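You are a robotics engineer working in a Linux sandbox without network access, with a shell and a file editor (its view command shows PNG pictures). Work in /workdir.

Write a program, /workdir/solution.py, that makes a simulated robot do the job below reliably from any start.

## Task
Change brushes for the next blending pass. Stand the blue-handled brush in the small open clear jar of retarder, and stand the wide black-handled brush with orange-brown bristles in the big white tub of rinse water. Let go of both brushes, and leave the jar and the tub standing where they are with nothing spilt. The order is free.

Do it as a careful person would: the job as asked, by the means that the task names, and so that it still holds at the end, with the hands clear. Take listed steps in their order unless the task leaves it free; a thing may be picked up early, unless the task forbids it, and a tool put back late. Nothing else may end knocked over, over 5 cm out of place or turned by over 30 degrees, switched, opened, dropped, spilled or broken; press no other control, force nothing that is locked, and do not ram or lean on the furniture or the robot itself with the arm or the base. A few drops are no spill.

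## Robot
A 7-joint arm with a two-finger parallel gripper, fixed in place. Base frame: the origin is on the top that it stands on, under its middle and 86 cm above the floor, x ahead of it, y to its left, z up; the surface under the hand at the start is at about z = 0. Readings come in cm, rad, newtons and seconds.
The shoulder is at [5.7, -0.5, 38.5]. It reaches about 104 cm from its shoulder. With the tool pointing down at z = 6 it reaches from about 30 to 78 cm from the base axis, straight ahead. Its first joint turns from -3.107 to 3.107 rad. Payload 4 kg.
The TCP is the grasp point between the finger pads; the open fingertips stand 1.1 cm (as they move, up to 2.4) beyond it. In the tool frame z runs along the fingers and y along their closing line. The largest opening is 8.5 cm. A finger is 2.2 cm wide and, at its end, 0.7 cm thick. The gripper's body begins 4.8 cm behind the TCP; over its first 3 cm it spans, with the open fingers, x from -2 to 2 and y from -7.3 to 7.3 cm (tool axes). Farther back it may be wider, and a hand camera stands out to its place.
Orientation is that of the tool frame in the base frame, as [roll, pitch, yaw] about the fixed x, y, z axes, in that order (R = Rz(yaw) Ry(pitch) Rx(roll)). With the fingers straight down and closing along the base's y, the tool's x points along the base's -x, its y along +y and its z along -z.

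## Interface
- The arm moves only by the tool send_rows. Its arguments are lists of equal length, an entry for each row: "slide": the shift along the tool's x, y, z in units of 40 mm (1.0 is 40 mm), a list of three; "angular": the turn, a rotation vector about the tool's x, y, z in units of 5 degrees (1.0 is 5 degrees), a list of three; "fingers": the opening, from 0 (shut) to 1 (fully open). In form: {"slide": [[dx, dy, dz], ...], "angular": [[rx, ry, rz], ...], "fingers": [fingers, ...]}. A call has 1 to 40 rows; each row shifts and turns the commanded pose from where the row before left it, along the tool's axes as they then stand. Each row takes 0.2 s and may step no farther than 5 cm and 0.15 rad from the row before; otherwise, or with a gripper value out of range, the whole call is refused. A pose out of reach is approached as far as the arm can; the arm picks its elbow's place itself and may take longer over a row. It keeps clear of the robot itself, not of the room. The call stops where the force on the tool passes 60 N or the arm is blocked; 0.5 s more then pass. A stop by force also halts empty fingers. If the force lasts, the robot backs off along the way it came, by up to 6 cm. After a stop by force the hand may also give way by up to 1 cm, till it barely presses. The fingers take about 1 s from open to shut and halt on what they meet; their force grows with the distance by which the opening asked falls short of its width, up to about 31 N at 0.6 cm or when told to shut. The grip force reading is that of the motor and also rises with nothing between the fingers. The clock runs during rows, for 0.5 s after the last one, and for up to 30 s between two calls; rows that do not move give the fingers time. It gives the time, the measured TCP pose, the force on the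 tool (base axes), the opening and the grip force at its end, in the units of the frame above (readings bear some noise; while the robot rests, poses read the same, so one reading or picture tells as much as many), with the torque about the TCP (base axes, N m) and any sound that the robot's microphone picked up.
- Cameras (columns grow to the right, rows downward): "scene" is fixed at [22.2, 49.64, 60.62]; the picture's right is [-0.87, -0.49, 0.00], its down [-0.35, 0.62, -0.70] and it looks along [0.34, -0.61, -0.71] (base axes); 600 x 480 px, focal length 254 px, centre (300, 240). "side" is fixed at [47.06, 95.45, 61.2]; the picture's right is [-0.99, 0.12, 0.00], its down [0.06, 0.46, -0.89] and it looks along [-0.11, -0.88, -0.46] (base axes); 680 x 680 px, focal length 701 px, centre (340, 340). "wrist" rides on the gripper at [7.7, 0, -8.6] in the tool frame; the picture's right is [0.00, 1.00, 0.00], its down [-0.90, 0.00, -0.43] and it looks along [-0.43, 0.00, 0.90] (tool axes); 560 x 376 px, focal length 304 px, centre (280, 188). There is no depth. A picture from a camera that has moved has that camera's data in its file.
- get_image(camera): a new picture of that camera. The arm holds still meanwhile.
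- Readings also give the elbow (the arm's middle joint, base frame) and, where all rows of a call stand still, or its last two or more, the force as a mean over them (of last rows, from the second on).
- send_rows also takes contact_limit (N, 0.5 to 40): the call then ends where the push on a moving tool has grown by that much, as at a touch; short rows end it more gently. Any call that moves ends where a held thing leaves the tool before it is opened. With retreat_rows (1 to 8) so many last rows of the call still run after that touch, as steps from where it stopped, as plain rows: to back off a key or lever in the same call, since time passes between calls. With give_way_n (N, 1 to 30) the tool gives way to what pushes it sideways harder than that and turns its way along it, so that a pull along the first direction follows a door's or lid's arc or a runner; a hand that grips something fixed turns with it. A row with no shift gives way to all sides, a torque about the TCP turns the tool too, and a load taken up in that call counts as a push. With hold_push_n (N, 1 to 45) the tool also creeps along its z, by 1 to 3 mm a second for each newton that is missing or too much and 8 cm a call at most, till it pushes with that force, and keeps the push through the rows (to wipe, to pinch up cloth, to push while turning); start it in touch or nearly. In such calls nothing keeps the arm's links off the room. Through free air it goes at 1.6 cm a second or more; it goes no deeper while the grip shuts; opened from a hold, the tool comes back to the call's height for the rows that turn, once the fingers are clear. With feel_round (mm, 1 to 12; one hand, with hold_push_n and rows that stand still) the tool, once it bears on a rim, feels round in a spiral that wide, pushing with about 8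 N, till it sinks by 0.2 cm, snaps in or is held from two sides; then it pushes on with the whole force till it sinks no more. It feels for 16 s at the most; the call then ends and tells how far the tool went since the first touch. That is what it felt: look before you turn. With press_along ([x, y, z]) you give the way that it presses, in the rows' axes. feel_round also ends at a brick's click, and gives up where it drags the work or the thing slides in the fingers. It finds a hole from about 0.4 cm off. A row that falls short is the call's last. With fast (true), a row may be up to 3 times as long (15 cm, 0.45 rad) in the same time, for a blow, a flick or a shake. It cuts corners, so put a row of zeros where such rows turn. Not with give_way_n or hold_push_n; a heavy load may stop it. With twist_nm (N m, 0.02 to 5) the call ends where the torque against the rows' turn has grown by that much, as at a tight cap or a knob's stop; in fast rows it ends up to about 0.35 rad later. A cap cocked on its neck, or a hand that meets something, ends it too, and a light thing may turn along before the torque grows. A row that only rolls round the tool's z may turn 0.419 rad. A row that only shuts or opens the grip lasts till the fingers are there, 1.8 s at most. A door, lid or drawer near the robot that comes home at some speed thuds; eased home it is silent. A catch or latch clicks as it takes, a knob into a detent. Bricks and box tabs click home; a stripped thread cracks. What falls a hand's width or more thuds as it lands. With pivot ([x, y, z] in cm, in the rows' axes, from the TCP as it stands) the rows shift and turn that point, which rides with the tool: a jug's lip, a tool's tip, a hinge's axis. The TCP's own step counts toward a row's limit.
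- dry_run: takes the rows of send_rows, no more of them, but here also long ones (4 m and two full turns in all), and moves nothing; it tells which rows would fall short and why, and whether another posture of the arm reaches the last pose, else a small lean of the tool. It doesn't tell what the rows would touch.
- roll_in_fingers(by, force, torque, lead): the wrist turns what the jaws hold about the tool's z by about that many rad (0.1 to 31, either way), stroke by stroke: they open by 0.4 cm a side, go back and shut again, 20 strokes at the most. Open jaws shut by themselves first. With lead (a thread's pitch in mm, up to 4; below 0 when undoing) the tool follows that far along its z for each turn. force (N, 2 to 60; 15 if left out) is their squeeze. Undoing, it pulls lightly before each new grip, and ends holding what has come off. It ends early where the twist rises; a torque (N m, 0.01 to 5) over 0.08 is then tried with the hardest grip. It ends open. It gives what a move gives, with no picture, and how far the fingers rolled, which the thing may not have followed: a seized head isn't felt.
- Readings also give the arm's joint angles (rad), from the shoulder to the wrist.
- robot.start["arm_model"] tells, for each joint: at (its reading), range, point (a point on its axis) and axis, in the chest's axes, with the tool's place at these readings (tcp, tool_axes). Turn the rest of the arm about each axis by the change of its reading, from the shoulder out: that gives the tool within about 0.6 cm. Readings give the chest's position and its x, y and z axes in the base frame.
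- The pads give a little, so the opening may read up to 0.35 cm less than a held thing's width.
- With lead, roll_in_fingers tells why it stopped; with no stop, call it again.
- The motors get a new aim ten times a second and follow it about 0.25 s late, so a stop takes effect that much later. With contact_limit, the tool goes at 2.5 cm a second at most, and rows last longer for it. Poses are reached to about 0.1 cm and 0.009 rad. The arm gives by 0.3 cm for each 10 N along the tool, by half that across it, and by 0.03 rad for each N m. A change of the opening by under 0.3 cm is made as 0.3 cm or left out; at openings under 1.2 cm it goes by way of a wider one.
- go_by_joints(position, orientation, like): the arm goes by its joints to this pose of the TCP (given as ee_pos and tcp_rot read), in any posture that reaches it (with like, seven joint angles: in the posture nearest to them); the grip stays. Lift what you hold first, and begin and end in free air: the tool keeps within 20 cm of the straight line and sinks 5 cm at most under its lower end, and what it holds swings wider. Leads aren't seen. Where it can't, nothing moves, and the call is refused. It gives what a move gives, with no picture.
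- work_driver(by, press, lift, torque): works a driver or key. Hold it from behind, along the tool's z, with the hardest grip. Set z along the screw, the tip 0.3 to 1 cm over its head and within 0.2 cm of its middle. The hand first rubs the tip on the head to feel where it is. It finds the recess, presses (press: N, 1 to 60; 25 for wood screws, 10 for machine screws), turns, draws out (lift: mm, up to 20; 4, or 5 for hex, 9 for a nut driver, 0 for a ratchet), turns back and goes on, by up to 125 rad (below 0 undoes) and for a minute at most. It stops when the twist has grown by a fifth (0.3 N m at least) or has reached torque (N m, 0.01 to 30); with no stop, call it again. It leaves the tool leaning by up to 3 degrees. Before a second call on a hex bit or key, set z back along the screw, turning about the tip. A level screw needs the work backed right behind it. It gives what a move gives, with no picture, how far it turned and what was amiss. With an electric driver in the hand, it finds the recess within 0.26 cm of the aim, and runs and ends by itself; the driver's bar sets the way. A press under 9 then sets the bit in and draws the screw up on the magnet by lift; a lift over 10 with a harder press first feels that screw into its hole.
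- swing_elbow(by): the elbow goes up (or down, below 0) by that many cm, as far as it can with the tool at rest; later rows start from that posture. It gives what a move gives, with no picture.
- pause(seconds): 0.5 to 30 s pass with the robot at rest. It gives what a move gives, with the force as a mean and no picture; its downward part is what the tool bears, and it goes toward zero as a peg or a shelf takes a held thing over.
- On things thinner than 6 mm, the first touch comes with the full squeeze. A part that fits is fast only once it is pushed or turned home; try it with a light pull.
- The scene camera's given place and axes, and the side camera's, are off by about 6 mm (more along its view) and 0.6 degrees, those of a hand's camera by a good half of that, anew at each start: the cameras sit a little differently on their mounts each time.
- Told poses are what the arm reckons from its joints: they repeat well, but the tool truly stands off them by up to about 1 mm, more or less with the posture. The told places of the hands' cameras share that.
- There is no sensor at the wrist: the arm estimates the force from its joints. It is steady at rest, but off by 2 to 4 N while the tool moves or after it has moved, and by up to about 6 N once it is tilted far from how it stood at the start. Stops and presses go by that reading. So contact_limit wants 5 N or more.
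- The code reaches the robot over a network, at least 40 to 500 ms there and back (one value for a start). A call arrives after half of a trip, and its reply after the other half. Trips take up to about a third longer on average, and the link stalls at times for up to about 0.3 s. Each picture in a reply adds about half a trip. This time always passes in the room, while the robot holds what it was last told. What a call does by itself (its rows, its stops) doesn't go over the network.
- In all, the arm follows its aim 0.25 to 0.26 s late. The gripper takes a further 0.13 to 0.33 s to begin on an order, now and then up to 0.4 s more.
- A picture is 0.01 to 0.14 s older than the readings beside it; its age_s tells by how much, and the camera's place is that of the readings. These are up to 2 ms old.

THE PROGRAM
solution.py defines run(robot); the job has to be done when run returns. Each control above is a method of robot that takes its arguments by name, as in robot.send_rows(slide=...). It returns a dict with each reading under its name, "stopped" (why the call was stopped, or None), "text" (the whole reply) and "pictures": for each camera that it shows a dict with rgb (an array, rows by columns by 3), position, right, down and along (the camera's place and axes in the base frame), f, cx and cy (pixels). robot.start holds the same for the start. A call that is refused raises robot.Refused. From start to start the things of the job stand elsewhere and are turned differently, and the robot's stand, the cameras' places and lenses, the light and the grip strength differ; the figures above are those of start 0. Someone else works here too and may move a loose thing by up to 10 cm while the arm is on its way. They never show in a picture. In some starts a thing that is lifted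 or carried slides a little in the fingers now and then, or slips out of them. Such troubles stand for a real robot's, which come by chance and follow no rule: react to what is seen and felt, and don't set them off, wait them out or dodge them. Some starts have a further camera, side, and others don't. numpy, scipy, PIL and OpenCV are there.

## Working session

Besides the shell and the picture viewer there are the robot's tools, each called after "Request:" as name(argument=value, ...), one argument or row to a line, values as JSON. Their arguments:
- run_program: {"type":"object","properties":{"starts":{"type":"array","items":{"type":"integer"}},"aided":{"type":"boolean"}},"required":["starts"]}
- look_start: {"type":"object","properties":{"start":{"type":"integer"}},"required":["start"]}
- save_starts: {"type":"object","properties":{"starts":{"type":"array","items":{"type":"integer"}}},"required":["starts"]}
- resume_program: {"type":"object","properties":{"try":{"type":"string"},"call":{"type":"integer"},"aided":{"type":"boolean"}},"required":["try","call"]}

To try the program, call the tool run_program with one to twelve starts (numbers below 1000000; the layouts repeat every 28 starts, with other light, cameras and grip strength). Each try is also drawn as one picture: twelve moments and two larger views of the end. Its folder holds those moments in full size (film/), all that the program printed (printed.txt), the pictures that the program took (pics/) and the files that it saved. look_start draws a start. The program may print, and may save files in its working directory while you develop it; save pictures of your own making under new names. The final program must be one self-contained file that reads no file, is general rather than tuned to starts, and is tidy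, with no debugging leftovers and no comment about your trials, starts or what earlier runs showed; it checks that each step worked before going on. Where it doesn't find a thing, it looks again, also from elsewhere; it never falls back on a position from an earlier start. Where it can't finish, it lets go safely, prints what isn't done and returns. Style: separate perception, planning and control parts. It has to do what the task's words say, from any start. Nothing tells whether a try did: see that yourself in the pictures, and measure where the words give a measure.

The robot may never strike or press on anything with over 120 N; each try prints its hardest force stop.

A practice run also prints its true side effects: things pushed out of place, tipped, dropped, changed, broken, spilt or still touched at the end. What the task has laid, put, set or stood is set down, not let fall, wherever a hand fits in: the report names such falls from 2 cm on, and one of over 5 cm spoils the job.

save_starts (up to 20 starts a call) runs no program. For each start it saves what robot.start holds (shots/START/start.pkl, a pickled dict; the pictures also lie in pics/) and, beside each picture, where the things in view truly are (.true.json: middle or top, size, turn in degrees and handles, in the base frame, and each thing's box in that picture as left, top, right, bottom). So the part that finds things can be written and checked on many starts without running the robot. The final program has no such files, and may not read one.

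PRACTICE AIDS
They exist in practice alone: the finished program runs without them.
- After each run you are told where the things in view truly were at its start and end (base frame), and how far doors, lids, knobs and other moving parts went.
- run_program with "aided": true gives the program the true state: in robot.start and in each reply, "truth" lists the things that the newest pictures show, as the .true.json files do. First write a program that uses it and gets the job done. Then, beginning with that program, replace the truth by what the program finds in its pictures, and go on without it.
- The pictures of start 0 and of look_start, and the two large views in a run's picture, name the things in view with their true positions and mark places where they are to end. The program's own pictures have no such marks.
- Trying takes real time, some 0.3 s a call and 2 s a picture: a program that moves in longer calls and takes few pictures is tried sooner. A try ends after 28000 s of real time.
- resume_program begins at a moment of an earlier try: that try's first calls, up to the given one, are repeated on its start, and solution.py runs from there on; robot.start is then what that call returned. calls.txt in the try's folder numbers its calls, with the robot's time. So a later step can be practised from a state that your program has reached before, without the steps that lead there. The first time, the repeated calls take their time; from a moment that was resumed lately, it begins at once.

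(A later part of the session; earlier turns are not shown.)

```bash
cd /workdir && cat src/d_control.py src/z_log.py data.py logs.py notes.py mont.py
```

```text
# ======================================================================================
# Control
# ======================================================================================

TOUCH_FORCE = 7.0           # N
GUARD_FORCE = 12.0          # N


class Hand:
    """Moves the robot and keeps its latest readings."""

    def __init__(self, robot):
        self.robot = robot
        self.state = robot.start
        self.asked = self.opening

    @property
    def pose(self):
        pose = shift(*self.state["ee_pos"])
        pose[:3, :3] = Rotation.from_euler("xyz", self.state["tcp_rot"]).as_matrix()
        return pose

    @property
    def joints(self):
        return np.array(self.state["joint angles"])

    @property
    def opening(self):
        return self.state["opening"]

    @property
    def holds(self):
        return self.asked == 0 and 0.3 < self.opening < 2.8

    def call(self, control, **arguments):
        try:
            self.state = control(**arguments)
        except self.robot.Refused as refusal:
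            raise Setback(f"a move was refused: {refusal}") from refusal
        return self.state["stopped"]

    def rows(self, poses, **options):
        """Runs rows through the poses; gives why they were stopped, or None."""
        steps = invert(np.concatenate([self.pose[None], poses[:-1]])) @ poses
        rotvecs = Rotation.from_matrix(steps[:, :3, :3]).as_rotvec()
        return self.call(self.robot.send_rows, slide=(steps[:, :3, 3] / 4).tolist(),
                         angular=(np.degrees(rotvecs) / 5).tolist(),
                         fingers=[min(self.asked / FULL_OPENING, 1.0)] * len(poses), **options)

    def straight(self, target, step):
        distance, angle = gap(self.pose, target)
        count = np.clip(np.ceil(max(distance / step, angle / min(0.05 * step, 0.12))), 1, 40)
        return between(self.pose, target, int(count))

    def move(self, target, step=2.0, guarded=False):
        """Goes straight to a pose and checks that it got there."""
        options = {"contact_limit": GUARD_FORCE} if guarded else {}
        stopped = self.rows(self.straight(target, step), **options)
        distance, angle = gap(self.pose, target)
        if distance > 0.5 or angle > 0.04:
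            raise Setback(f"a straight move ended {distance:.1f} cm short ({stopped})")

    def feel(self, target):
        """Creeps toward a pose until the tool touches something; tells whether it did."""
        return self.rows(self.straight(target, 0.25), contact_limit=TOUCH_FORCE) is not None

    def swing(self, target, joints):
        """Goes by the joints to a pose in the given posture."""
        stopped = self.call(self.robot.go_by_joints, position=target[:3, 3].tolist(),
                            orientation=Rotation.from_matrix(target[:3, :3]).as_euler("xyz").tolist(),
                            like=joints.tolist())
        if stopped or gap(self.pose, target)[0] > 1.5:
            raise Setback(f"a free move did not get through ({stopped})")

    def grip(self, opening):
        self.asked = opening
        self.rows(np.stack([self.pose] * 3))

    def picture(self, camera="wrist"):
        return self.robot.get_image(camera=camera)["pictures"][camera]


class Job:
    """Takes the steps, checks each one, and starts over from what it sees after a setback."""

    def __init__(self, robot):
        self.hand = Hand(robot)
        self.arm = Arm(robot.start)
        self.places = {}
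        self.filled = set()
        self.planner = Planner(self.arm, self.places, self.filled)
        self.table = None
        self.load = None

    def run(self):
        for brush, vessel in STEPS:
            for _ in range(8):
                try:
                    if self.advance(brush, vessel):
                        break
                except Setback as setback:
                    print(f"Setback with the {brush.name}: {setback}")
                    self.recover()

    def advance(self, brush, vessel):
        if self.table is None:
            self.survey()
        if self.load is None:
            self.pick(brush, vessel)
        way = self.planner.plan_stand(self.load, vessel, self.hand.joints)
        if not way:
            self.lay_down()
            return False
        self.stand(vessel, *way)
        return True

    def recover(self):
        if not self.hand.holds:
            if self.load:
                self.rise()
                self.table = None
            self.load = None
            self.hand.grip(WORK_OPENING)
        self.rise()

    def rise(self):
        lack = 3.0 - self.planner.travel_room(self.hand.pose, self.load)
        if lack > 1:
            self.hand.move(shift(z=lack) @ self.hand.pose)

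    def travel(self, goal):
        for q in self.planner.route(self.hand.joints, goal, self.load):
            self.hand.swing(self.arm.forward(q)[2], q)
            self.check_hold()

    def check_hold(self):
        if self.load and not self.hand.holds:
            raise Setback("the brush has left the fingers")

    def view(self, tag):
        return View(self.hand.picture(), self.hand.pose, self.hand.opening, tag, self.load)

    def survey(self):
        self.hand.grip(WORK_OPENING)
        self.far = 'y' if TRUTH['wide flat brush']['centre'][1] < -20 else 'n'
        bearings = np.radians(np.arange(-115 if self.far == 'y' else -69, 70, 23))
        if heading(self.hand.pose[:3, 3]) > 0:
            bearings = bearings[::-1]
        views = []
        for tool in self.planner.survey_views(bearings):
            way = self.planner.best_way(tool[None, None], np.zeros(1), self.hand.joints)
            self.travel(way[1])
            views.append(self.view("survey"))
        self.table = TableMap(views)
        for brush, vessel in STEPS:
            self.places[brush] = find_brush(views[-1], brush)
            self.places[vessel] = find_vessel(views[-1], vessel)

    def look_at(self, point, distance, tag):
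        self.travel(self.planner.plan_view(point, distance, self.load, self.hand.joints))
        return self.view(tag)

    def pick(self, brush, vessel):
        if vessel not in self.seen:
            self.seen.add(vessel)
            self.places[vessel] = find_vessel(self.look_at(self.places[vessel][:3, 3] + 7 * UP, 30, "vessel"), vessel)
        way = self.planner.plan_pick(brush, vessel, self.table, self.hand.joints)
        if not way:
            raise Setback("no grasp is in reach")
        stroke, joints = way
        self.travel(joints)
        for index in (1, 2):
            place = find_brush(self.view(f"pick{index}"), brush)
            moved = gap(place, self.places[brush])
            stroke = place @ invert(self.places[brush]) @ stroke
            self.places[brush] = place
            if moved[0] > 2.5 or moved[1] > 0.15:
                raise Setback("the brush has been moved")
            if index == 1:
                self.hand.move(stroke[1])
        self.hand.move(shift(z=0.6) @ stroke[2], 1.0, guarded=True)
        touched = self.hand.feel(shift(z=-0.7) @ stroke[2])
        print("touch", touched, self.hand.pose[2, 3] - stroke[2, 2, 3], self.hand.state["contact_force"])
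        self.hand.move(shift(z=0.3) @ self.hand.pose)
        print("backed", self.hand.pose[2, 3] - stroke[2, 2, 3], self.hand.state["contact_force"])
        self.hand.grip(0)
        print("shut", self.hand.opening, self.hand.state["gripper_force"], self.hand.state["contact_force"])
        if not self.hand.holds:
            raise Setback("the fingers shut on nothing")
        self.load = Load(brush, invert(self.hand.pose) @ place)
        self.hand.move(shift(z=3) @ self.hand.pose, 1.0)
        self.hand.move(stroke[3])
        self.check_hold()
        self.measure_load("lifted")

    def measure_load(self, tag):
        view = self.view(tag)
        pose = find_held(view, self.load)
        print(tag, "in hand change", np.round(gap(pose, self.load.pose), 2), np.round(Rotation.from_matrix((invert(self.load.pose) @ pose)[:3, :3]).as_rotvec(degrees=True), 1), np.round((invert(self.load.pose) @ pose)[:3, 3], 2), self.hand.opening)
        self.load = Load(self.load.brush, pose)
        return view

    def lay_down(self):
        way = self.planner.plan_lay(self.load, self.table, self.hand.joints)
        if not way:
            raise Setback("no free spot is in reach")
        stroke, joints = way
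        self.travel(joints)
        self.measure_load("lay")
        self.hand.move(shift(z=1.5) @ stroke[1])
        touched = self.hand.feel(shift(z=-0.3) @ stroke[1])
        print("lay touch", touched, self.hand.pose[2, 3] - stroke[1, 2, 3], self.hand.state["contact_force"])
        self.hand.move(shift(z=0.15) @ self.hand.pose)
        self.places[self.load.brush] = self.hand.pose @ self.load.pose
        self.hand.grip(WORK_OPENING)
        self.load = None
        self.hand.move(stroke[2])
        self.hand.move(stroke[3])

    def stand(self, vessel, stroke, joints):
        self.travel(joints)
        for index in (1, 2):
            old = self.load.pose
            place = find_vessel(self.measure_load(f"stand{index}"), vessel)
            moved = gap(place, self.places[vessel])[0]
            stroke = place @ invert(self.places[vessel]) @ stroke @ old @ invert(self.load.pose)
            self.places[vessel] = place
            if moved > 2.5:
                raise Setback("the vessel has been moved")
            if index == 1:
                self.hand.move(stroke[1])
                self.check_hold()
        self.hand.move(stroke[2])
        self.measure_load("stand3")
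        self.hand.move(stroke[3], 1.0, guarded=True)
        self.hand.move(shift(z=1) @ stroke[4], 1.0, guarded=True)
        touched = self.hand.feel(shift(z=-0.2) @ stroke[4])
        print("stand touch", touched, self.hand.pose[2, 3] - stroke[4, 2, 3], self.hand.state["contact_force"])
        self.measure_load("down")
        self.hand.grip(WORK_OPENING)
        self.load = None
        self.hand.move(stroke[5], 1.0)
        self.filled.add(vessel)
        self.view("away")
        self.hand.move(shift(z=8) @ stroke[5])
        self.look_at(self.places[vessel][:3, 3] + 10 * UP, 38, "check")

    seen = set()


def run(robot):
    Job(robot).run()

import pickle as _pk
LOG=[]
TRUTH=globals().get('TRUTH',{})
_run=run
class _Spy:
    def __init__(s,r): s._r=r;s.start=r.start;s.Refused=r.Refused;s._t=0;s._up(r.start)
    def _up(s,r):
        for t in r.get('truth') or []:
            o=TRUTH.get(t['name'])
            if o and 'size' in t and np.linalg.norm(np.array(o['centre'])-t['centre'])>0.5 and ('brush' not in t['name'] or (t['centre'][2]<1.5 and o['centre'][2]<1.5)): print('   TRUTH moved',s._t,t['name'],o['centre'],t['centre'],o.get('yaw'),t.get('yaw'))
            TRUTH[t['name']]=t
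    def __getattr__(s,n):
        f=getattr(s._r,n)
        def g(**k):
            r=f(**k);s._t=r.get('time_s',s._t);s._up(r)
            if n=='get_image':
                p=r['pictures'][k['camera']];LOG.append(dict(camera=k['camera'],t=s._t,pic={a:b for a,b in p.items() if a!='rgb'},truth=r.get('truth'),all=dict(TRUTH)))
            else:
                extra=[l for l in r['text'].split('\n') if 'sound' in l or 'heard' in l]
                CALLS.append((s._t,n,r['ee_pos'],r['joint angles'],np.round(k.get('like',[]),2).tolist(),r['opening'],r['contact_force'],r['stopped'],extra))
                if r['stopped'] or extra: print('   ',s._t,n,str(r['stopped'])[:70],extra)
            return r
        return g
CALLS=[]
_LINES=[]
import builtins as _b
def print(*a): _LINES.append(' '.join(map(str,a)))
def run(robot):
    try: _run(_Spy(robot))
    finally:
        open('notes.txt','w').write('\n'.join(_LINES))
        _pk.dump(LOG,open('log.pkl','wb'));open('moves.txt','w').write('\n'.join(map(str,CALLS)))
import glob,pickle,numpy as np
from logs import load_run
exec(open('src/a_head.py').read(),globals())
NAMES={WIDE_BRUSH:'wide flat brush',BLUE_BRUSH:'blue flat brush',TUB:'rinse water tub',JAR:'drying retarder jar'}
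def true_pose(T,name):
    t=T[name];c=np.array(t['centre']);b=T.get(name+' bristles')
    if 'brush' not in name: return shift(*c[:2])
    if c[2]<0.8: return shift(*c)@turn('z',np.radians(t['yaw']))
    if b is None: return None
    x=np.array(b['pivot'])-c;x/=np.linalg.norm(x);y=np.array(b['axis']);y=y-x*(x@y);y/=np.linalg.norm(y)
    P=shift(*c);P[:3,:3]=np.stack([x,y,np.cross(x,y)],1);return P
def shots():
    from tab import truth
    for s in sorted(int(f.split('/')[1]) for f in glob.glob('shots/*')):
        d=pickle.load(open(f'shots/{s}/start.pkl','rb'));T=shift(*d['ee_pos']);T[:3,:3]=Rotation.from_euler('xyz',d['tcp_rot']).as_matrix()
        yield dict(pic=d['pictures']['wrist'],tool=T,opening=8.5,tag='shot',all=truth(s),truth=[],load=None,file=f'shots/{s}/pics/000_wrist.png',run=f'shot{s}',i=0)
def items(pat='runs/00[4-9]*'):
    for d in sorted(glob.glob(pat)):
        try: L=load_run(d)
        except Exception as e: print('skip',d,e);continue
        for i,l in enumerate(L):
            l['run']=d[5:];l['i']=i
            if 'tool' in l: yield l
import pickle,glob,cv2,numpy as np,json
def load_run(d,rgb=True):
    L=pickle.load(open(d+'/log.pkl','rb'))
    fs=sorted(f for f in glob.glob(d+'/pics/*.png') if '/000_' not in f)
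    assert len(fs)==len(L),(d,len(fs),len(L))
    for l,f in zip(L,fs):
        l['file']=f
        if rgb: l['pic']['rgb']=cv2.imread(f)[...,::-1].copy()
    return L
if __name__=='__main__':
    import sys
    from mont import mont
    L=load_run(sys.argv[1],False)
    tags=sys.argv[2].split(',')
    sel=[(i,l) for i,l in enumerate(L) if any(str(l.get('tag','')).startswith(t) or t==str(i) for t in tags)]
    mont([l['file'] for i,l in sel],'v/a.png',int(sys.argv[3]),int(sys.argv[4]),['%d %s %s'%(i,l.get('tag'),l['t']) for i,l in sel])
import sys,re
for d in sys.argv[1:]:
    print('==',d)
    for l in open(d+'/notes.txt').read().split('\n'):
        if 'in hand change' in l:
            a=re.findall(r'[-\d.]+',l.split('change')[1])
            if float(a[0])<.25 and float(a[1])<.04: continue
        if l.startswith(('touch True','backed','shut 1','lay touch False','stand touch False')) or 'the force on the tool changed' in l: continue
        print(l[:170])
import sys,cv2,numpy as np
def mont(files,out,cols=3,w=600,labels=None):
    ims=[]
    for i,f in enumerate(files):
        im=cv2.imread(f) if isinstance(f,str) else f
        h=int(im.shape[0]*w/im.shape[1]);im=cv2.resize(im,(w,h),interpolation=cv2.INTER_AREA if w<im.shape[1] else cv2.INTER_CUBIC)
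        l=labels[i] if labels else (f[-34:] if isinstance(f,str) else str(i))
        cv2.putText(im,l,(5,16),0,0.5,(0,0,0),3);cv2.putText(im,l,(5,16),0,0.5,(0,255,255),1)
        ims.append(im)
    H=max(i.shape[0] for i in ims)
    ims=[cv2.copyMakeBorder(i,0,H-i.shape[0],0,0,0) for i in ims]
    while len(ims)%cols: ims.append(np.zeros_like(ims[0]))
    cv2.imwrite(out,np.vstack([np.hstack(ims[i:i+cols]) for i in range(0,len(ims),cols)]))
if __name__=='__main__':
    mont(sys.argv[4:],sys.argv[1],int(sys.argv[2]),int(sys.argv[3]))
```

```bash
cd /workdir && python3 logs.py runs/005_start2 survey,vessel,pick 4 480
```

```text
(no output)
```

View /workdir/v/a.png

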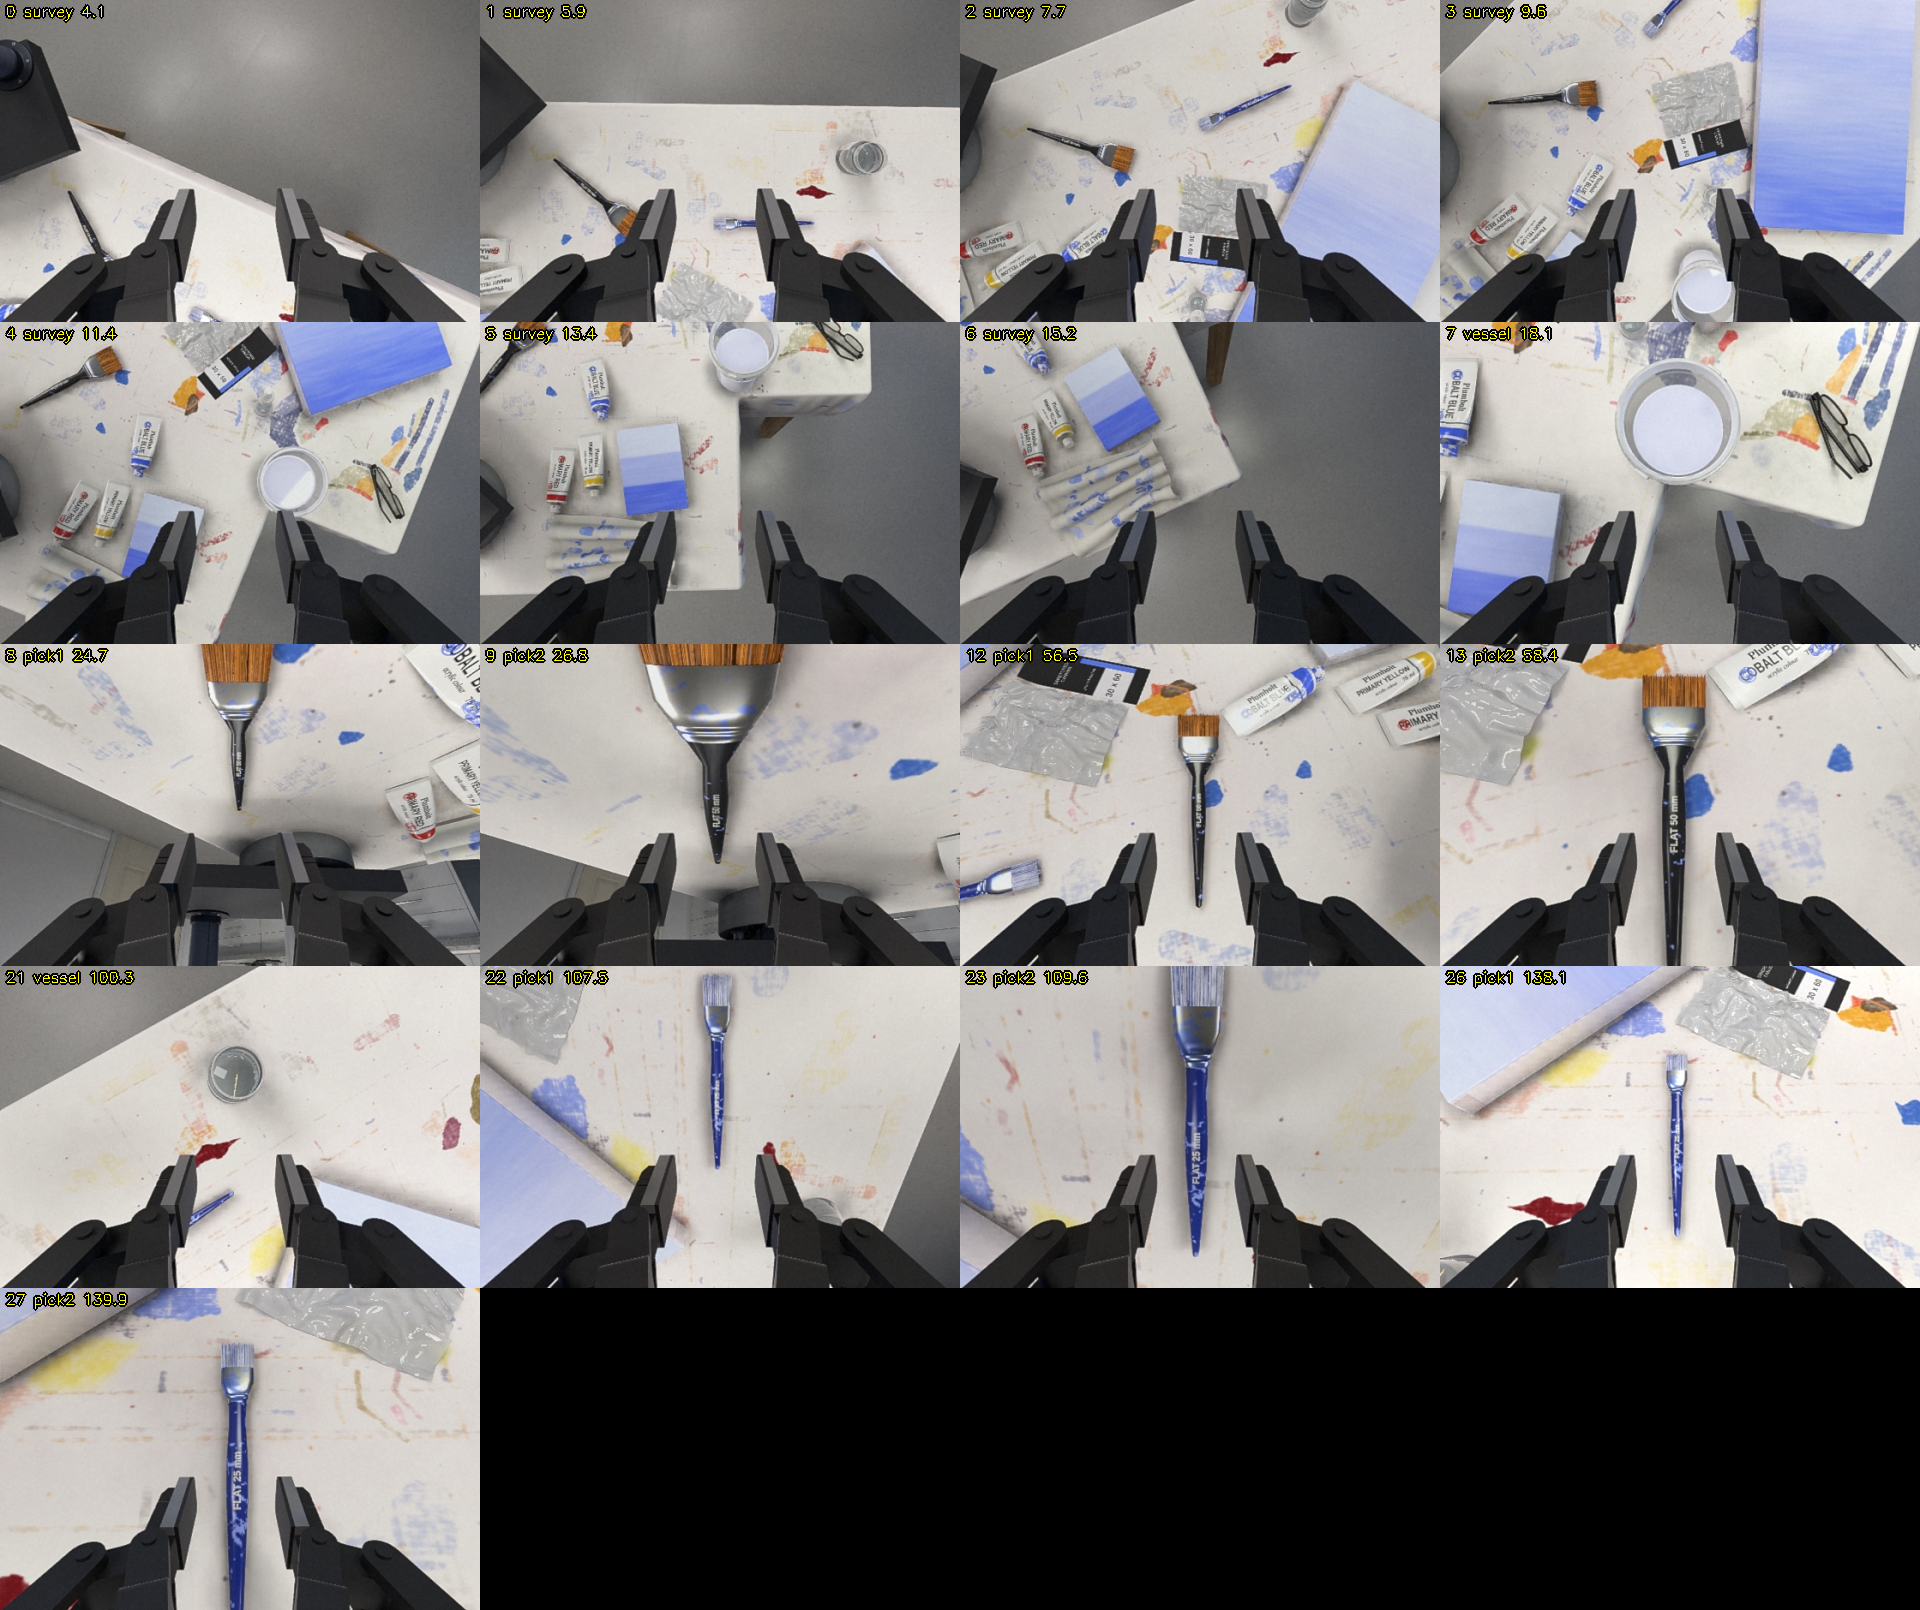

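Request:
run_program(
  starts=[3,4,5,6,8,9,10,12,14,15,19],
  aided=true,
)

```text
start 3: the program ran to its end; ended at 246 s after 153 calls; force stops 0; side effects: brush blue is still touched; picture: runs/006_start3/film.png
truly, at the start (base frame, cm): blue flat brush middle [30.1, 33.2, 0.6], turned 33.0 degrees; drying retarder jar middle [50.3, 52.8, 4.1], turned 58.0 degrees; wide flat brush middle [21.3, 18.3, 0.6], turned -33.0 degrees; rinse water tub middle [72.4, -13.1, 5.9], turned -78.0 degrees; mist bottle button middle [68.7, 3.1, 9.7], slid to -0.0 (shut 0.0, open 0.6); mist bottle pump head middle [68.7, 3.1, 4.7], turned 115.0 degrees; mist bottle middle [68.7, 3.1, 3.7], turned 115.0 degrees; cobalt blue paint tube middle [42.5, 5.8, 1.1], turned -117.0 degrees; cobalt blue tube cap middle [39.2, 0.3, 2.0], turned -117.0 degrees; black canvas label middle [67.2, 14.1, 0.1], its own corners [[74.5, 19.5, 0.8], [58.1, 14.8, 0.0], [59.9, 8.7, 0.0], [76.2, 13.3, 0.9]], 100% lying open; clear plastic wrapper middle [65.9, 23.8, 1.1], its own corners [[72.9, 32.0, 0.0], [55.6, 27.2, 0.3], [58.9, 15.5, 0.0], [76.0, 20.1, 0.0]], 87% lying open; wide flat brush bristles middle [30.8, 12.2, 0.6], turned to 0.6 degrees (shut 0.0, open 55.0); striped study canvas middle [38.2, -14.8, 0.9], turned -129.0 degrees; primary yellow paint tube middle [30.3, -4.8, 1.1], turned -123.0 degrees; primary yellow tube cap middle [26.4, -9.9, 2.0], turned -123.0 degrees
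truly, at the end (base frame, cm): blue flat brush middle [34.3, 39.4, 15.1], turned 19.0 degrees; drying retarder jar middle [50.3, 52.8, 4.1], turned 58.0 degrees; wide flat brush middle [75.4, -16.0, 11.6], turned 137.0 degrees; rinse water tub middle [72.4, -13.1, 5.9], turned -78.0 degrees; blue flat brush bristles middle [44.2, 42.8, 14.8], turned to 0.4 degrees (shut 0.0, open 55.0); clear plastic wrapper middle [65.9, 23.8, 1.1], its own corners [[72.9, 32.0, 0.0], [55.6, 27.2, 0.3], [58.9, 15.5, 0.0], [76.0, 20.1, 0.0]], 87% lying open; cobalt blue paint tube middle [42.5, 5.8, 1.1], turned -117.0 degrees; cobalt blue tube cap middle [39.2, 0.3, 2.0], turned -117.0 degrees
truly, parts that move: mist bottle button slides from 0 (shut) to 6 (open) mm: -0 at the start, -0 to -0 on the way, -0 at the end; wide flat brush bristles turns from 0 (shut) to 55 (open) degrees: 0.6 at the start, -19.3 to 0.6 on the way, -0.1 at the end; glasses left arm turns from 0 (shut) to 77 (open) degrees: -0 at the start, -0 to -0 on the way, -0 at the end; glasses right arm turns from 0 (shut) to 87 (open) degrees: 0 at the start, 0 to 0 on the way, 0 at the end; blue flat brush bristles turns from 0 (shut) to 55 (open) degrees: 0.4 at the start, 0.4 to 0.4 on the way, 0.4 at the end

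start 4: the program ran to its end; ended at 290 s after 181 calls; force stops 0; side effects: none; picture: runs/006_start4/film.png
truly, at the start (base frame, cm): blue flat brush middle [32.5, 13.8, 0.6], turned 41.0 degrees; drying retarder jar middle [63.0, 59.6, 4.1], turned -72.0 degrees; wide flat brush middle [33.4, 2.3, 0.6], turned 38.0 degrees; rinse water tub middle [67.7, -27.0, 5.9], turned -141.0 degrees; mist bottle button middle [65.2, -7.5, 9.7], slid to -0.0 (shut 0.0, open 0.6); cobalt blue tube cap middle [35.6, -10.3, 2.0], turned -117.0 degrees; cobalt blue paint tube middle [39.0, -4.8, 1.1], turned -117.0 degrees; mist bottle pump head middle [65.2, -7.5, 4.7], turned 115.0 degrees; striped study canvas middle [34.7, -25.4, 0.9], turned -129.0 degrees; primary yellow paint tube middle [26.7, -15.4, 1.1], turned -123.0 degrees
truly, at the end (base frame, cm): blue flat brush middle [65.9, 61.4, 10.9], turned -148.0 degrees; drying retarder jar middle [63.0, 59.6, 4.1], turned -72.0 degrees; wide flat brush middle [68.9, -31.1, 11.6], turned 107.0 degrees; rinse water tub middle [67.7, -27.0, 5.9], turned -141.0 degrees; blue flat brush bristles middle [61.5, 58.6, 1.8], turned to 0.7 degrees (shut 0.0, open 55.0)
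truly, parts that move: mist bottle button slides from 0 (shut) to 6 (open) mm: -0 at the start, -0 to -0 on the way, -0 at the end; blue flat brush bristles turns from 0 (shut) to 55 (open) degrees: 0.4 at the start, -2 to 0.7 on the way, 0.7 at the end; wide flat brush bristles turns from 0 (shut) to 55 (open) degrees: 0.6 at the start, -27.8 to 0.6 on the way, -0.1 at the end; glasses left arm turns from 0 (shut) to 77 (open) degrees: -0 at the start, -0 to -0 on the way, -0 at the end; glasses right arm turns from 0 (shut) to 87 (open) degrees: 0 at the start, 0 to 0 on the way, 0 at the end

start 5: the program ran to its end; ended at 136 s after 78 calls; force stops 0; side effects: none; picture: runs/006_start5/film.png
truly, at the start (base frame, cm): blue flat brush middle [52.1, 38.7, 0.6], turned 135.0 degrees; drying retarder jar middle [76.5, 61.7, 4.1], turned 122.0 degrees; wide flat brush middle [25.2, 21.1, 0.6], turned -71.0 degrees; rinse water tub middle [66.8, -19.1, 5.9], turned -110.0 degrees; clear plastic wrapper middle [65.9, 16.8, 1.1], its own corners [[72.9, 24.9, 0.0], [55.6, 20.1, 0.3], [58.9, 8.4, 0.0], [76.0, 13.1, 0.0]], 87% lying open; mist bottle button middle [68.7, -3.9, 9.7], slid to -0.0 (shut 0.0, open 0.6)
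truly, at the end (base frame, cm): blue flat brush middle [79.5, 63.2, 10.9], turned -154.0 degrees; drying retarder jar middle [76.5, 61.7, 4.1], turned 122.0 degrees; wide flat brush middle [69.1, -22.7, 11.6], turned 123.0 degrees; rinse water tub middle [66.8, -19.2, 5.9], turned -111.0 degrees; blue flat brush bristles middle [74.8, 60.9, 1.8], turned to 1.0 degrees (shut 0.0, open 55.0)
truly, parts that move: mist bottle button slides from 0 (shut) to 6 (open) mm: -0 at the start, -0 to -0 on the way, -0 at the end; glasses left arm turns from 0 (shut) to 77 (open) degrees: -0 at the start, -0 to -0 on the way, -0 at the end; glasses right arm turns from 0 (shut) to 87 (open) degrees: 0 at the start, 0 to 0 on the way, 0 at the end; wide flat brush bristles turns from 0 (shut) to 55 (open) degrees: 0.6 at the start, -22 to 0.6 on the way, 0.3 at the end; blue flat brush bristles turns from 0 (shut) to 55 (open) degrees: 0.4 at the start, -3.6 to 1 on the way, 1 at the end

start 6: the program ran to its end; ended at 269 s after 182 calls; force stops 0; side effects: none; picture: runs/006_start6/film.png
truly, at the start (base frame, cm): blue flat brush middle [32.8, 45.4, 0.6], turned -142.0 degrees; drying retarder jar middle [52.4, 58.3, 4.1], turned -157.0 degrees; wide flat brush middle [32.5, 15.9, 0.6], turned -101.0 degrees; rinse water tub middle [63.7, -17.7, 5.9], turned 62.0 degrees; mist bottle button middle [65.2, -0.4, 9.7], slid to -0.0 (shut 0.0, open 0.6); mist bottle pump head middle [65.2, -0.4, 4.7], turned 115.0 degrees; mist bottle middle [65.2, -0.4, 3.7], turned 115.0 degrees; cobalt blue paint tube middle [39.0, 2.3, 1.1], turned -117.0 degrees; cobalt blue tube cap middle [35.6, -3.3, 2.0], turned -117.0 degrees; black canvas label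 middle [63.7, 10.5, 0.1], its own corners [[71.0, 15.9, 0.8], [54.6, 11.3, 0.0], [56.3, 5.1, 0.0], [72.7, 9.8, 0.9]], 100% lying open; clear plastic wrapper middle [62.4, 20.3, 1.1], its own corners [[69.4, 28.5, 0.0], [52.1, 23.6, 0.3], [55.3, 12.0, 0.0], [72.4, 16.6, 0.0]], 87% lying open; wide flat brush bristles middle [30.4, 4.7, 0.6], turned to 0.6 degrees (shut 0.0, open 55.0)
truly, at the end (base frame, cm): blue flat brush middle [55.4, 59.9, 10.9], turned -150.0 degrees; drying retarder jar middle [52.4, 58.3, 4.1], turned -157.0 degrees; wide flat brush middle [66.2, -21.2, 11.6], turned 123.0 degrees; rinse water tub middle [63.7, -17.7, 5.9], turned 62.0 degrees; blue flat brush bristles middle [50.9, 57.3, 1.8], turned to 0.7 degrees (shut 0.0, open 55.0)
truly, parts that move: mist bottle button slides from 0 (shut) to 6 (open) mm: -0 at the start, -0 to -0 on the way, -0 at the end; wide flat brush bristles turns from 0 (shut) to 55 (open) degrees: 0.6 at the start, -21.6 to 0.6 on the way, 0.1 at the end; glasses left arm turns from 0 (shut) to 77 (open) degrees: -0 at the start, -0 to -0 on the way, -0 at the end; glasses right arm turns from 0 (shut) to 87 (open) degrees: 0 at the start, 0 to 0 on the way, 0 at the end; blue flat brush bristles turns from 0 (shut) to 55 (open) degrees: 0.4 at the start, -5.2 to 0.7 on the way, 0.7 at the end

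start 8: the program ran to its end; ended at 195 s after 116 calls; force stops 0; side effects: none; picture: runs/006_start8/film.png
truly, at the start (base frame, cm): blue flat brush middle [49.4, 47.1, 0.6], turned -165.0 degrees; drying retarder jar middle [68.0, 57.3, 4.1], turned -9.0 degrees; wide flat brush middle [39.5, 13.4, 0.6], turned 53.0 degrees; rinse water tub middle [75.9, -16.6, 5.9], turned -78.0 degrees; blue flat brush bristles middle [39.3, 44.3, 0.4], turned to 0.4 degrees (shut 0.0, open 55.0)
truly, at the end (base frame, cm): blue flat brush middle [71.2, 58.4, 10.9], turned -160.0 degrees; drying retarder jar middle [68.0, 57.3, 4.1], turned -9.0 degrees; wide flat brush middle [79.0, -19.5, 11.6], turned 137.0 degrees; rinse water tub middle [75.9, -16.6, 5.9], turned -78.0 degrees; blue flat brush bristles middle [66.3, 56.5, 1.8], turned to 0.7 degrees (shut 0.0, open 55.0)
truly, parts that move: blue flat brush bristles turns from 0 (shut) to 55 (open) degrees: 0.4 at the start, -3.4 to 0.7 on the way, 0.7 at the end; mist bottle button slides from 0 (shut) to 6 (open) mm: -0 at the start, -0 to -0 on the way, -0 at the end; glasses left arm turns from 0 (shut) to 77 (open) degrees: -0 at the start, -0 to -0 on the way, -0 at the end; glasses right arm turns from 0 (shut) to 87 (open) degrees: 0 at the start, 0 to 0 on the way, 0 at the end; wide flat brush bristles turns from 0 (shut) to 55 (open) degrees: 0.6 at the start, -23 to 0.6 on the way, 0.1 at the end

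start 9: the program ran to its end; ended at 267 s after 153 calls; force stops 0; side effects: none; picture: runs/006_start9/film.png
truly, at the start (base frame, cm): blue flat brush middle [48.9, 45.6, 0.6], turned 45.0 degrees; drying retarder jar middle [57.5, 61.7, 4.1], turned 27.0 degrees; wide flat brush middle [20.0, 23.8, 0.6], turned 10.0 degrees; rinse water tub middle [69.7, -11.2, 5.9], turned -46.0 degrees; mist bottle button middle [68.7, 3.1, 9.7], slid to -0.0 (shut 0.0, open 0.6); mist bottle pump head middle [68.7, 3.1, 4.7], turned 115.0 degrees; clear plastic wrapper middle [65.9, 23.8, 1.1], its own corners [[72.9, 32.0, 0.0], [55.6, 27.2, 0.3], [58.9, 15.5, 0.0], [76.0, 20.1, 0.0]], 87% lying open; cobalt blue paint tube middle [42.5, 5.8, 1.1], turned -117.0 degrees; black canvas label middle [67.2, 14.1, 0.1], its own corners [[74.5, 19.5, 0.8], [58.1, 14.8, 0.0], [59.9, 8.7, 0.0], [76.2, 13.3, 0.9]], 100% lying open; cobalt blue tube cap middle [39.2, 0.3, 2.0], turned -117.0 degrees; mist bottle middle [68.7, 3.1, 3.7], turned 115.0 degrees; wide flat brush bristles middle [31.2, 25.8, 0.6], turned to 0.6 degrees (shut 0.0, open 55.0)
truly, at the end (base frame, cm): blue flat brush middle [58.9, 64.9, 10.9], turned -113.0 degrees; drying retarder jar middle [57.5, 61.7, 4.1], turned 26.0 degrees; wide flat brush middle [71.8, -14.8, 11.6], turned 121.0 degrees; rinse water tub middle [69.7, -11.2, 5.9], turned -46.0 degrees; blue flat brush bristles middle [56.9, 60.0, 1.8], turned to 0.9 degrees (shut 0.0, open 55.0)
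truly, parts that move: mist bottle button slides from 0 (shut) to 6 (open) mm: -0 at the start, -0 to -0 on the way, -0 at the end; wide flat brush bristles turns from 0 (shut) to 55 (open) degrees: 0.6 at the start, -31.8 to 0.6 on the way, 0.2 at the end; glasses left arm turns from 0 (shut) to 77 (open) degrees: -0 at the start, -0 to -0 on the way, -0 at the end; glasses right arm turns from 0 (shut) to 87 (open) degrees: 0 at the start, 0 to 0 on the way, 0 at the end; blue flat brush bristles turns from 0 (shut) to 55 (open) degrees: 0.4 at the start, -1.1 to 0.9 on the way, 0.9 at the end

start 10: the program ran to its end; ended at 425 s after 233 calls; force stops 0; side effects: none; picture: runs/006_start10/film.png
truly, at the start (base frame, cm): blue flat brush middle [47.3, 42.0, 0.6], turned -150.0 degrees; drying retarder jar middle [67.5, 58.3, 4.1], turned 156.0 degrees; wide flat brush middle [31.3, 8.9, 0.6], turned -109.0 degrees; rinse water tub middle [62.9, -24.4, 5.9], turned 33.0 degrees; blue flat brush bristles middle [38.2, 36.7, 0.4], turned to 0.4 degrees (shut 0.0, open 55.0)
truly, at the end (base frame, cm): blue flat brush middle [70.7, 59.6, 11.0], turned -159.0 degrees; drying retarder jar middle [67.5, 58.4, 4.1], turned 156.0 degrees; wide flat brush middle [64.7, -28.2, 11.6], turned 114.0 degrees; rinse water tub middle [62.9, -24.4, 5.9], turned 33.0 degrees; blue flat brush bristles middle [65.8, 57.7, 1.8], turned to 0.7 degrees (shut 0.0, open 55.0)
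truly, parts that move: blue flat brush bristles turns from 0 (shut) to 55 (open) degrees: 0.4 at the start, -1.8 to 0.7 on the way, 0.7 at the end; mist bottle button slides from 0 (shut) to 6 (open) mm: -0 at the start, -0 to -0 on the way, -0 at the end; glasses left arm turns from 0 (shut) to 77 (open) degrees: -0 at the start, -0 to -0 on the way, -0 at the end; glasses right arm turns from 0 (shut) to 87 (open) degrees: 0 at the start, 0 to 0 on the way, 0 at the end; wide flat brush bristles turns from 0 (shut) to 55 (open) degrees: 0.6 at the start, -18.9 to 0.6 on the way, -0.1 at the end

start 12: the program ran to its end; ended at 131 s after 76 calls; force stops 0; side effects: none; picture: runs/006_start12/film.png
truly, at the start (base frame, cm): blue flat brush middle [45.9, 29.0, 0.6], turned 26.0 degrees; drying retarder jar middle [63.9, 51.1, 4.1], turned 8.0 degrees; wide flat brush middle [29.2, 17.0, 0.6], turned -75.0 degrees; rinse water tub middle [72.1, -22.3, 5.9], turned -114.0 degrees; wide flat brush bristles middle [32.3, 6.0, 0.6], turned to 0.6 degrees (shut 0.0, open 55.0); cobalt blue paint tube middle [42.5, -1.3, 1.1], turned -117.0 degrees; cobalt blue tube cap middle [39.2, -6.8, 2.0], turned -117.0 degrees
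truly, at the end (base frame, cm): blue flat brush middle [64.4, 54.4, 10.9], turned -97.0 degrees; drying retarder jar middle [63.9, 51.1, 4.1], turned 8.0 degrees; wide flat brush middle [75.1, -25.2, 11.6], turned 139.0 degrees; rinse water tub middle [72.0, -22.3, 5.9], turned -114.0 degrees; blue flat brush bristles middle [63.8, 49.2, 1.8], turned to 0.7 degrees (shut 0.0, open 55.0)
truly, parts that move: wide flat brush bristles turns from 0 (shut) to 55 (open) degrees: 0.6 at the start, -37.2 to 0.6 on the way, 0 at the end; mist bottle button slides from 0 (shut) to 6 (open) mm: -0 at the start, -0 to -0 on the way, -0 at the end; glasses left arm turns from 0 (shut) to 77 (open) degrees: -0 at the start, -0 to -0 on the way, -0 at the end; glasses right arm turns from 0 (shut) to 87 (open) degrees: 0 at the start, 0 to 0 on the way, 0 at the end; blue flat brush bristles turns from 0 (shut) to 55 (open) degrees: 0.4 at the start, -6.5 to 0.7 on the way, 0.7 at the end

start 14: the program ran to its end; ended at 192 s after 107 calls; force stops 0; side effects: none; picture: runs/006_start14/film.png
truly, at the start (base frame, cm): blue flat brush middle [30.1, 33.5, 0.6], turned 12.0 degrees; drying retarder jar middle [48.9, 50.3, 4.1], turned -67.0 degrees; wide flat brush middle [38.5, 14.8, 0.6], turned 72.0 degrees; rinse water tub middle [72.8, -18.4, 5.9], turned -170.0 degrees; cobalt blue tube cap middle [42.7, -3.3, 2.0], turned -117.0 degrees; cobalt blue paint tube middle [46.0, 2.3, 1.1], turned -117.0 degrees; mist bottle button middle [72.3, -0.4, 9.7], slid to -0.0 (shut 0.0, open 0.6); primary yellow paint tube middle [33.8, -8.3, 1.1], turned -123.0 degrees; mist bottle pump head middle [72.3, -0.4, 4.7], turned 115.0 degrees;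 striped study canvas middle [41.7, -18.4, 0.9], turned -129.0 degrees; primary yellow tube cap middle [29.9, -13.4, 2.0], turned -123.0 degrees; primary red paint tube middle [26.8, -5.5, 1.1], turned -135.0 degrees; mist bottle middle [72.3, -0.4, 3.7], turned 115.0 degrees; primary red tube cap middle [22.0, -9.7, 2.0], turned -135.0 degrees
truly, at the end (base frame, cm): blue flat brush middle [52.1, 51.1, 10.9], turned -165.0 degrees; drying retarder jar middle [48.9, 50.3, 4.1], turned -67.0 degrees; wide flat brush middle [75.9, -21.3, 11.6], turned 135.0 degrees; rinse water tub middle [72.8, -18.4, 5.9], turned -170.0 degrees; blue flat brush bristles middle [47.1, 49.8, 1.8], turned to 0.8 degrees (shut 0.0, open 55.0)
truly, parts that move: mist bottle button slides from 0 (shut) to 6 (open) mm: -0 at the start, -0 to -0 on the way, -0 at the end; blue flat brush bristles turns from 0 (shut) to 55 (open) degrees: 0.4 at the start, -0.8 to 0.8 on the way, 0.8 at the end; glasses left arm turns from 0 (shut) to 77 (open) degrees: -0 at the start, -0 to -0 on the way, -0 at the end; glasses right arm turns from 0 (shut) to 87 (open) degrees: 0 at the start, 0 to 0 on the way, 0 at the end; wide flat brush bristles turns from 0 (shut) to 55 (open) degrees: 0.6 at the start, -22.6 to 0.6 on the way, 0 at the end

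start 15: the program ran to its end; ended at 194 s after 116 calls; force stops 0; side effects: none; picture: runs/006_start15/film.png
truly, at the start (base frame, cm): blue flat brush middle [37.1, 30.6, 0.6], turned 38.0 degrees; drying retarder jar middle [59.8, 42.6, 4.1], turned 3.0 degrees; wide flat brush middle [37.2, 18.3, 0.6], turned 40.0 degrees; rinse water tub middle [72.8, -22.6, 5.9], turned -108.0 degrees; mist bottle button middle [68.7, -3.9, 9.7], slid to -0.0 (shut 0.0, open 0.6); mist bottle pump head middle [68.7, -3.9, 4.7], turned 115.0 degrees; cobalt blue tube cap middle [39.2, -6.8, 2.0], turned -117.0 degrees; striped study canvas middle [38.2, -21.9, 0.9], turned -129.0 degrees; cobalt blue paint tube middle [42.5, -1.3, 1.1], turned -117.0 degrees; mist bottle middle [68.7, -3.9, 3.7], turned 115.0 degrees; primary yellow paint tube middle [30.3, -11.8, 1.1], turned -123.0 degrees; primary yellow tube cap middle [26.4, -17.0, 2.0], turned -123.0 degrees; black canvas label middle [67.2, 7.0, 0.1], its own corners [[74.5, 12.4, 0.8], [58.1, 7.8, 0.0], [59.9, 1.6, 0.0], [76.2, 6.2, 0.9]], 100% lying open; primary red paint tube middle [23.3, -9.0, 1.1], turned -135.0 degrees
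truly, at the end (base frame, cm): blue flat brush middle [63.3, 42.7, 10.9], turned -179.0 degrees; drying retarder jar middle [59.8, 42.6, 4.1], turned 3.0 degrees; wide flat brush middle [76.1, -25.4, 11.6], turned 140.0 degrees; rinse water tub middle [72.8, -22.6, 5.9], turned -108.0 degrees; blue flat brush bristles middle [58.0, 42.6, 1.8], turned to 0.7 degrees (shut 0.0, open 55.0); clear plastic wrapper middle [65.9, 16.8, 1.1], its own corners [[72.9, 24.9, 0.0], [55.6, 20.1, 0.3], [58.9, 8.4, 0.0], [76.0, 13.1, 0.0]], 87% lying open
truly, parts that move: mist bottle button slides from 0 (shut) to 6 (open) mm: -0 at the start, -0 to -0 on the way, -0 at the end; blue flat brush bristles turns from 0 (shut) to 55 (open) degrees: 0.4 at the start, -6.3 to 0.7 on the way, 0.7 at the end; wide flat brush bristles turns from 0 (shut) to 55 (open) degrees: 0.6 at the start, -23.3 to 0.6 on the way, 0.1 at the end; glasses left arm turns from 0 (shut) to 77 (open) degrees: -0 at the start, -0 to -0 on the way, -0 at the end; glasses right arm turns from 0 (shut) to 87 (open) degrees: 0 at the start, 0 to 0 on the way, 0 at the end

start 19: the program ran to its end; ended at 153 s after 78 calls; force stops 0; side effects: none; picture: runs/006_start19/film.png
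truly, at the start (base frame, cm): blue flat brush middle [54.3, -0.8, 0.6], turned -58.0 degrees; drying retarder jar middle [87.0, -14.0, 4.1], turned -56.0 degrees; wide flat brush middle [37.5, -7.4, 0.6], turned -116.0 degrees; rinse water tub middle [32.2, -68.5, 5.9], turned 179.0 degrees; mist bottle button middle [40.8, -51.4, 9.7], slid to -0.0 (shut 0.0, open 0.6); mist bottle pump head middle [40.8, -51.4, 4.7], turned 70.0 degrees; cobalt blue paint tube middle [24.1, -31.0, 1.1], turned -162.0 degrees; cobalt blue tube cap middle [17.9, -32.5, 2.0], turned -162.0 degrees; mist bottle middle [40.8, -51.4, 3.7], turned 70.0 degrees; wide flat brush bristles middle [32.5, -17.7, 0.6], turned to 0.6 degrees (shut 0.0, open 55.0); primary yellow paint tube middle [8.0, -29.8, 1.1], turned -168.0 degrees; striped study canvas middle [6.5, -42.5, 0.9], turned -174.0 degrees
truly, at the end (base frame, cm): blue flat brush middle [90.4, -13.8, 10.9], turned -178.0 degrees; drying retarder jar middle [87.0, -14.0, 4.1], turned -56.0 degrees; wide flat brush middle [31.5, -72.7, 11.6], turned 80.0 degrees; rinse water tub middle [32.2, -68.5, 5.9], turned 179.0 degrees; blue flat brush bristles middle [85.1, -14.1, 1.8], turned to 0.6 degrees (shut 0.0, open 55.0)
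truly, parts that move: mist bottle button slides from 0 (shut) to 6 (open) mm: -0 at the start, -0 to -0 on the way, -0 at the end; wide flat brush bristles turns from 0 (shut) to 55 (open) degrees: 0.6 at the start, -24 to 0.6 on the way, -0.1 at the end; glasses left arm turns from 0 (shut) to 77 (open) degrees: -0 at the start, -0 to -0 on the way, -0 at the end; glasses right arm turns from 0 (shut) to 87 (open) degrees: 0 at the start, 0 to 0 on the way, 0 at the end; blue flat brush bristles turns from 0 (shut) to 55 (open) degrees: 0.4 at the start, -6.4 to 0.6 on the way, 0.6 at the end
```

```bash
cd /workdir && python3 notes.py runs/006_start3 runs/006_start10 runs/006_start4 runs/006_start6 runs/006_start9 | cut -c1-150
```

```text
== runs/006_start3
lifted in hand change [0.49 0.06] [2.3 2.  0.7] [ 0.48 -0.04 -0.1 ] 1.77
    72.5 send_rows stopped in row 3: the held thing left the tool; the commanded pose is  []
Setback with the wide brush: the brush has left the fingers
    124.9 send_rows stopped in row 3: the held thing left the tool; the commanded pose is  []
Setback with the wide brush: the brush has left the fingers
down in hand change [0.11 0.06] [ 0.5 -3.   0.8] [ 0.03 -0.1   0.04] 1.6
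   TRUTH moved 221.3 blue flat brush [30.1, 33.2, 0.6] [30.8, 34.2, 0.6] 33.0 32.0
   TRUTH moved 221.3 blue flat brush [30.8, 34.2, 0.6] [32.9, 37.2, 0.6] 32.0 26.0
Setback with the blue brush: the brush has been moved
   TRUTH moved 222.6 blue flat brush [32.9, 37.2, 0.6] [34.3, 39.4, 0.6] 26.0 19.0
Setback with the blue brush: the brush has been moved
Setback with the blue brush: a move was refused: it found no way there; nothing moved
Setback with the blue brush: a move was refused: it found no way there; nothing moved
Setback with the blue brush: a move was refused: it found no way there; nothing moved
Setback with the blue brush: a move was refused: it found no way there; nothing moved
Setback with the blue brush: a move was refused: it found no way there; nothing moved
Setback with the blue brush: a move was refused: it found no way there; nothing moved
== runs/006_start10
    50.5 send_rows stopped in row 6: the held thing left the tool; the commanded pose is  ['heard: thud']
Setback with the wide brush: the brush has left the fingers
    100.0 send_rows stopped in row 3: the held thing left the tool; the commanded pose is  []
Setback with the wide brush: the brush has left the fingers
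    153.0 go_by_joints the held thing left the tool; the commanded pose is now the measured o []
Setback with the wide brush: a free move did not get through (the held thing left the tool; the commanded pose is now the measured one)
stand1 in hand change [1.98 0.22] [-0.5 12.4  0. ] [ 1.92  0.07 -0.49] 1.4
touch False -0.31000000000000005 [0.9, -0.9, 6.8]
lifted in hand change [15.13  0.05] [-0.1  0.1  3.1] [ -3.71  -0.66 -14.66] 1.48
    261.1 go_by_joints the held thing left the tool; the commanded pose is now the measured o []
Setback with the blue brush: a free move did not get through (the held thing left the tool; the commanded pose is now the measured one)
touch False -0.30000000000000027 [-0.4, -0.7, 5.9]
lifted in hand change [0.31 0.02] [-0.1  0.5  0.9] [-0.   -0.31  0.05] 1.51
    329.7 send_rows stopped in row 7: the held thing left the tool; the commanded pose is  []
Setback with the blue brush: a straight move ended 0.6 cm short (stopped in row 7: the held thing left the tool; the commanded pose is now the measure
== runs/006_start4
lay touch True -1.7763568394002505e-15 [-1.4, -0.1, 0.4]
stand1 in hand change [0.8  0.13] [-0.2  7.2 -0.1] [ 0.76  0.04 -0.24] 1.57
down in hand change [0.37 0.01] [-0.2 -0.4  0.1] [ 0.36 -0.02 -0.02] 1.5
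lay touch True -0.007267773099345121 [-2.6, -0.3, -0.3]
    165.6 send_rows stopped in row 4: the held thing left the tool; the commanded pose is  []
Setback with the blue brush: a straight move ended 4.0 cm short (stopped in row 4: the held thing left the tool; the commanded pose is now the measure
    211.1 send_rows stopped in row 5: the held thing left the tool; the commanded pose is  []
Setback with the blue brush: a straight move ended 2.6 cm short (stopped in row 5: the held thing left the tool; the commanded pose is now the measure
stand1 in hand change [0.47 0.04] [0.3 2.1 0.3] [0.47 0.03 0.03] 1.47
== runs/006_start6
    41.2 send_rows stopped in row 3: the held thing left the tool; the commanded pose is  []
Setback with the wide brush: the brush has left the fingers
    83.3 send_rows stopped in row 6: the held thing left the tool; the commanded pose is  []
Setback with the wide brush: a straight move ended 1.6 cm short (stopped in row 6: the held thing left the tool; the commanded pose is now the measure
stand1 in hand change [0.37 0.02] [ 0.1  1.1 -0.3] [ 0.36  0.02 -0.06] 1.57
    170.8 send_rows stopped in row 3: the held thing left the tool; the commanded pose is  []
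Setback with the blue brush: the brush has left the fingers
lay in hand change [0.19 0.07] [-0.   4.1  0.3] [-0.13  0.02 -0.13] 1.54
lay touch True 0.22084738534558035 [1.8, 1.4, -0.1]
touch False -0.2995183950935898 [-0.4, -3.0, 6.1]
lifted in hand change [0.33 0.04] [-0.   2.2  0.3] [ 0.32 -0.05 -0.09] 1.47
stand1 in hand change [0.76 0.06] [-0.1  3.4 -0.1] [ 0.76 -0.05 -0.09] 1.44
== runs/006_start9
    38.3 send_rows stopped in row 3: the held thing left the tool; the commanded pose is  []
Setback with the wide brush: the brush has left the fingers
lifted in hand change [0.36 0.01] [0.3 0.3 0.1] [ 0.35 -0.07 -0.01] 1.76
lay touch True -3.1086244689504383e-15 [0.6, -3.5, 0.0]
    121.3 send_rows stopped in row 4: the held thing left the tool; the commanded pose is  []
Setback with the wide brush: a straight move ended 4.6 cm short (stopped in row 4: the held thing left the tool; the commanded pose is now the measure
down in hand change [0.32 0.02] [ 0.2  1.  -0.1] [0.31 0.03 0.03] 1.57
touch False -0.2595183950935893 [1.4, -4.7, 7.2]
```

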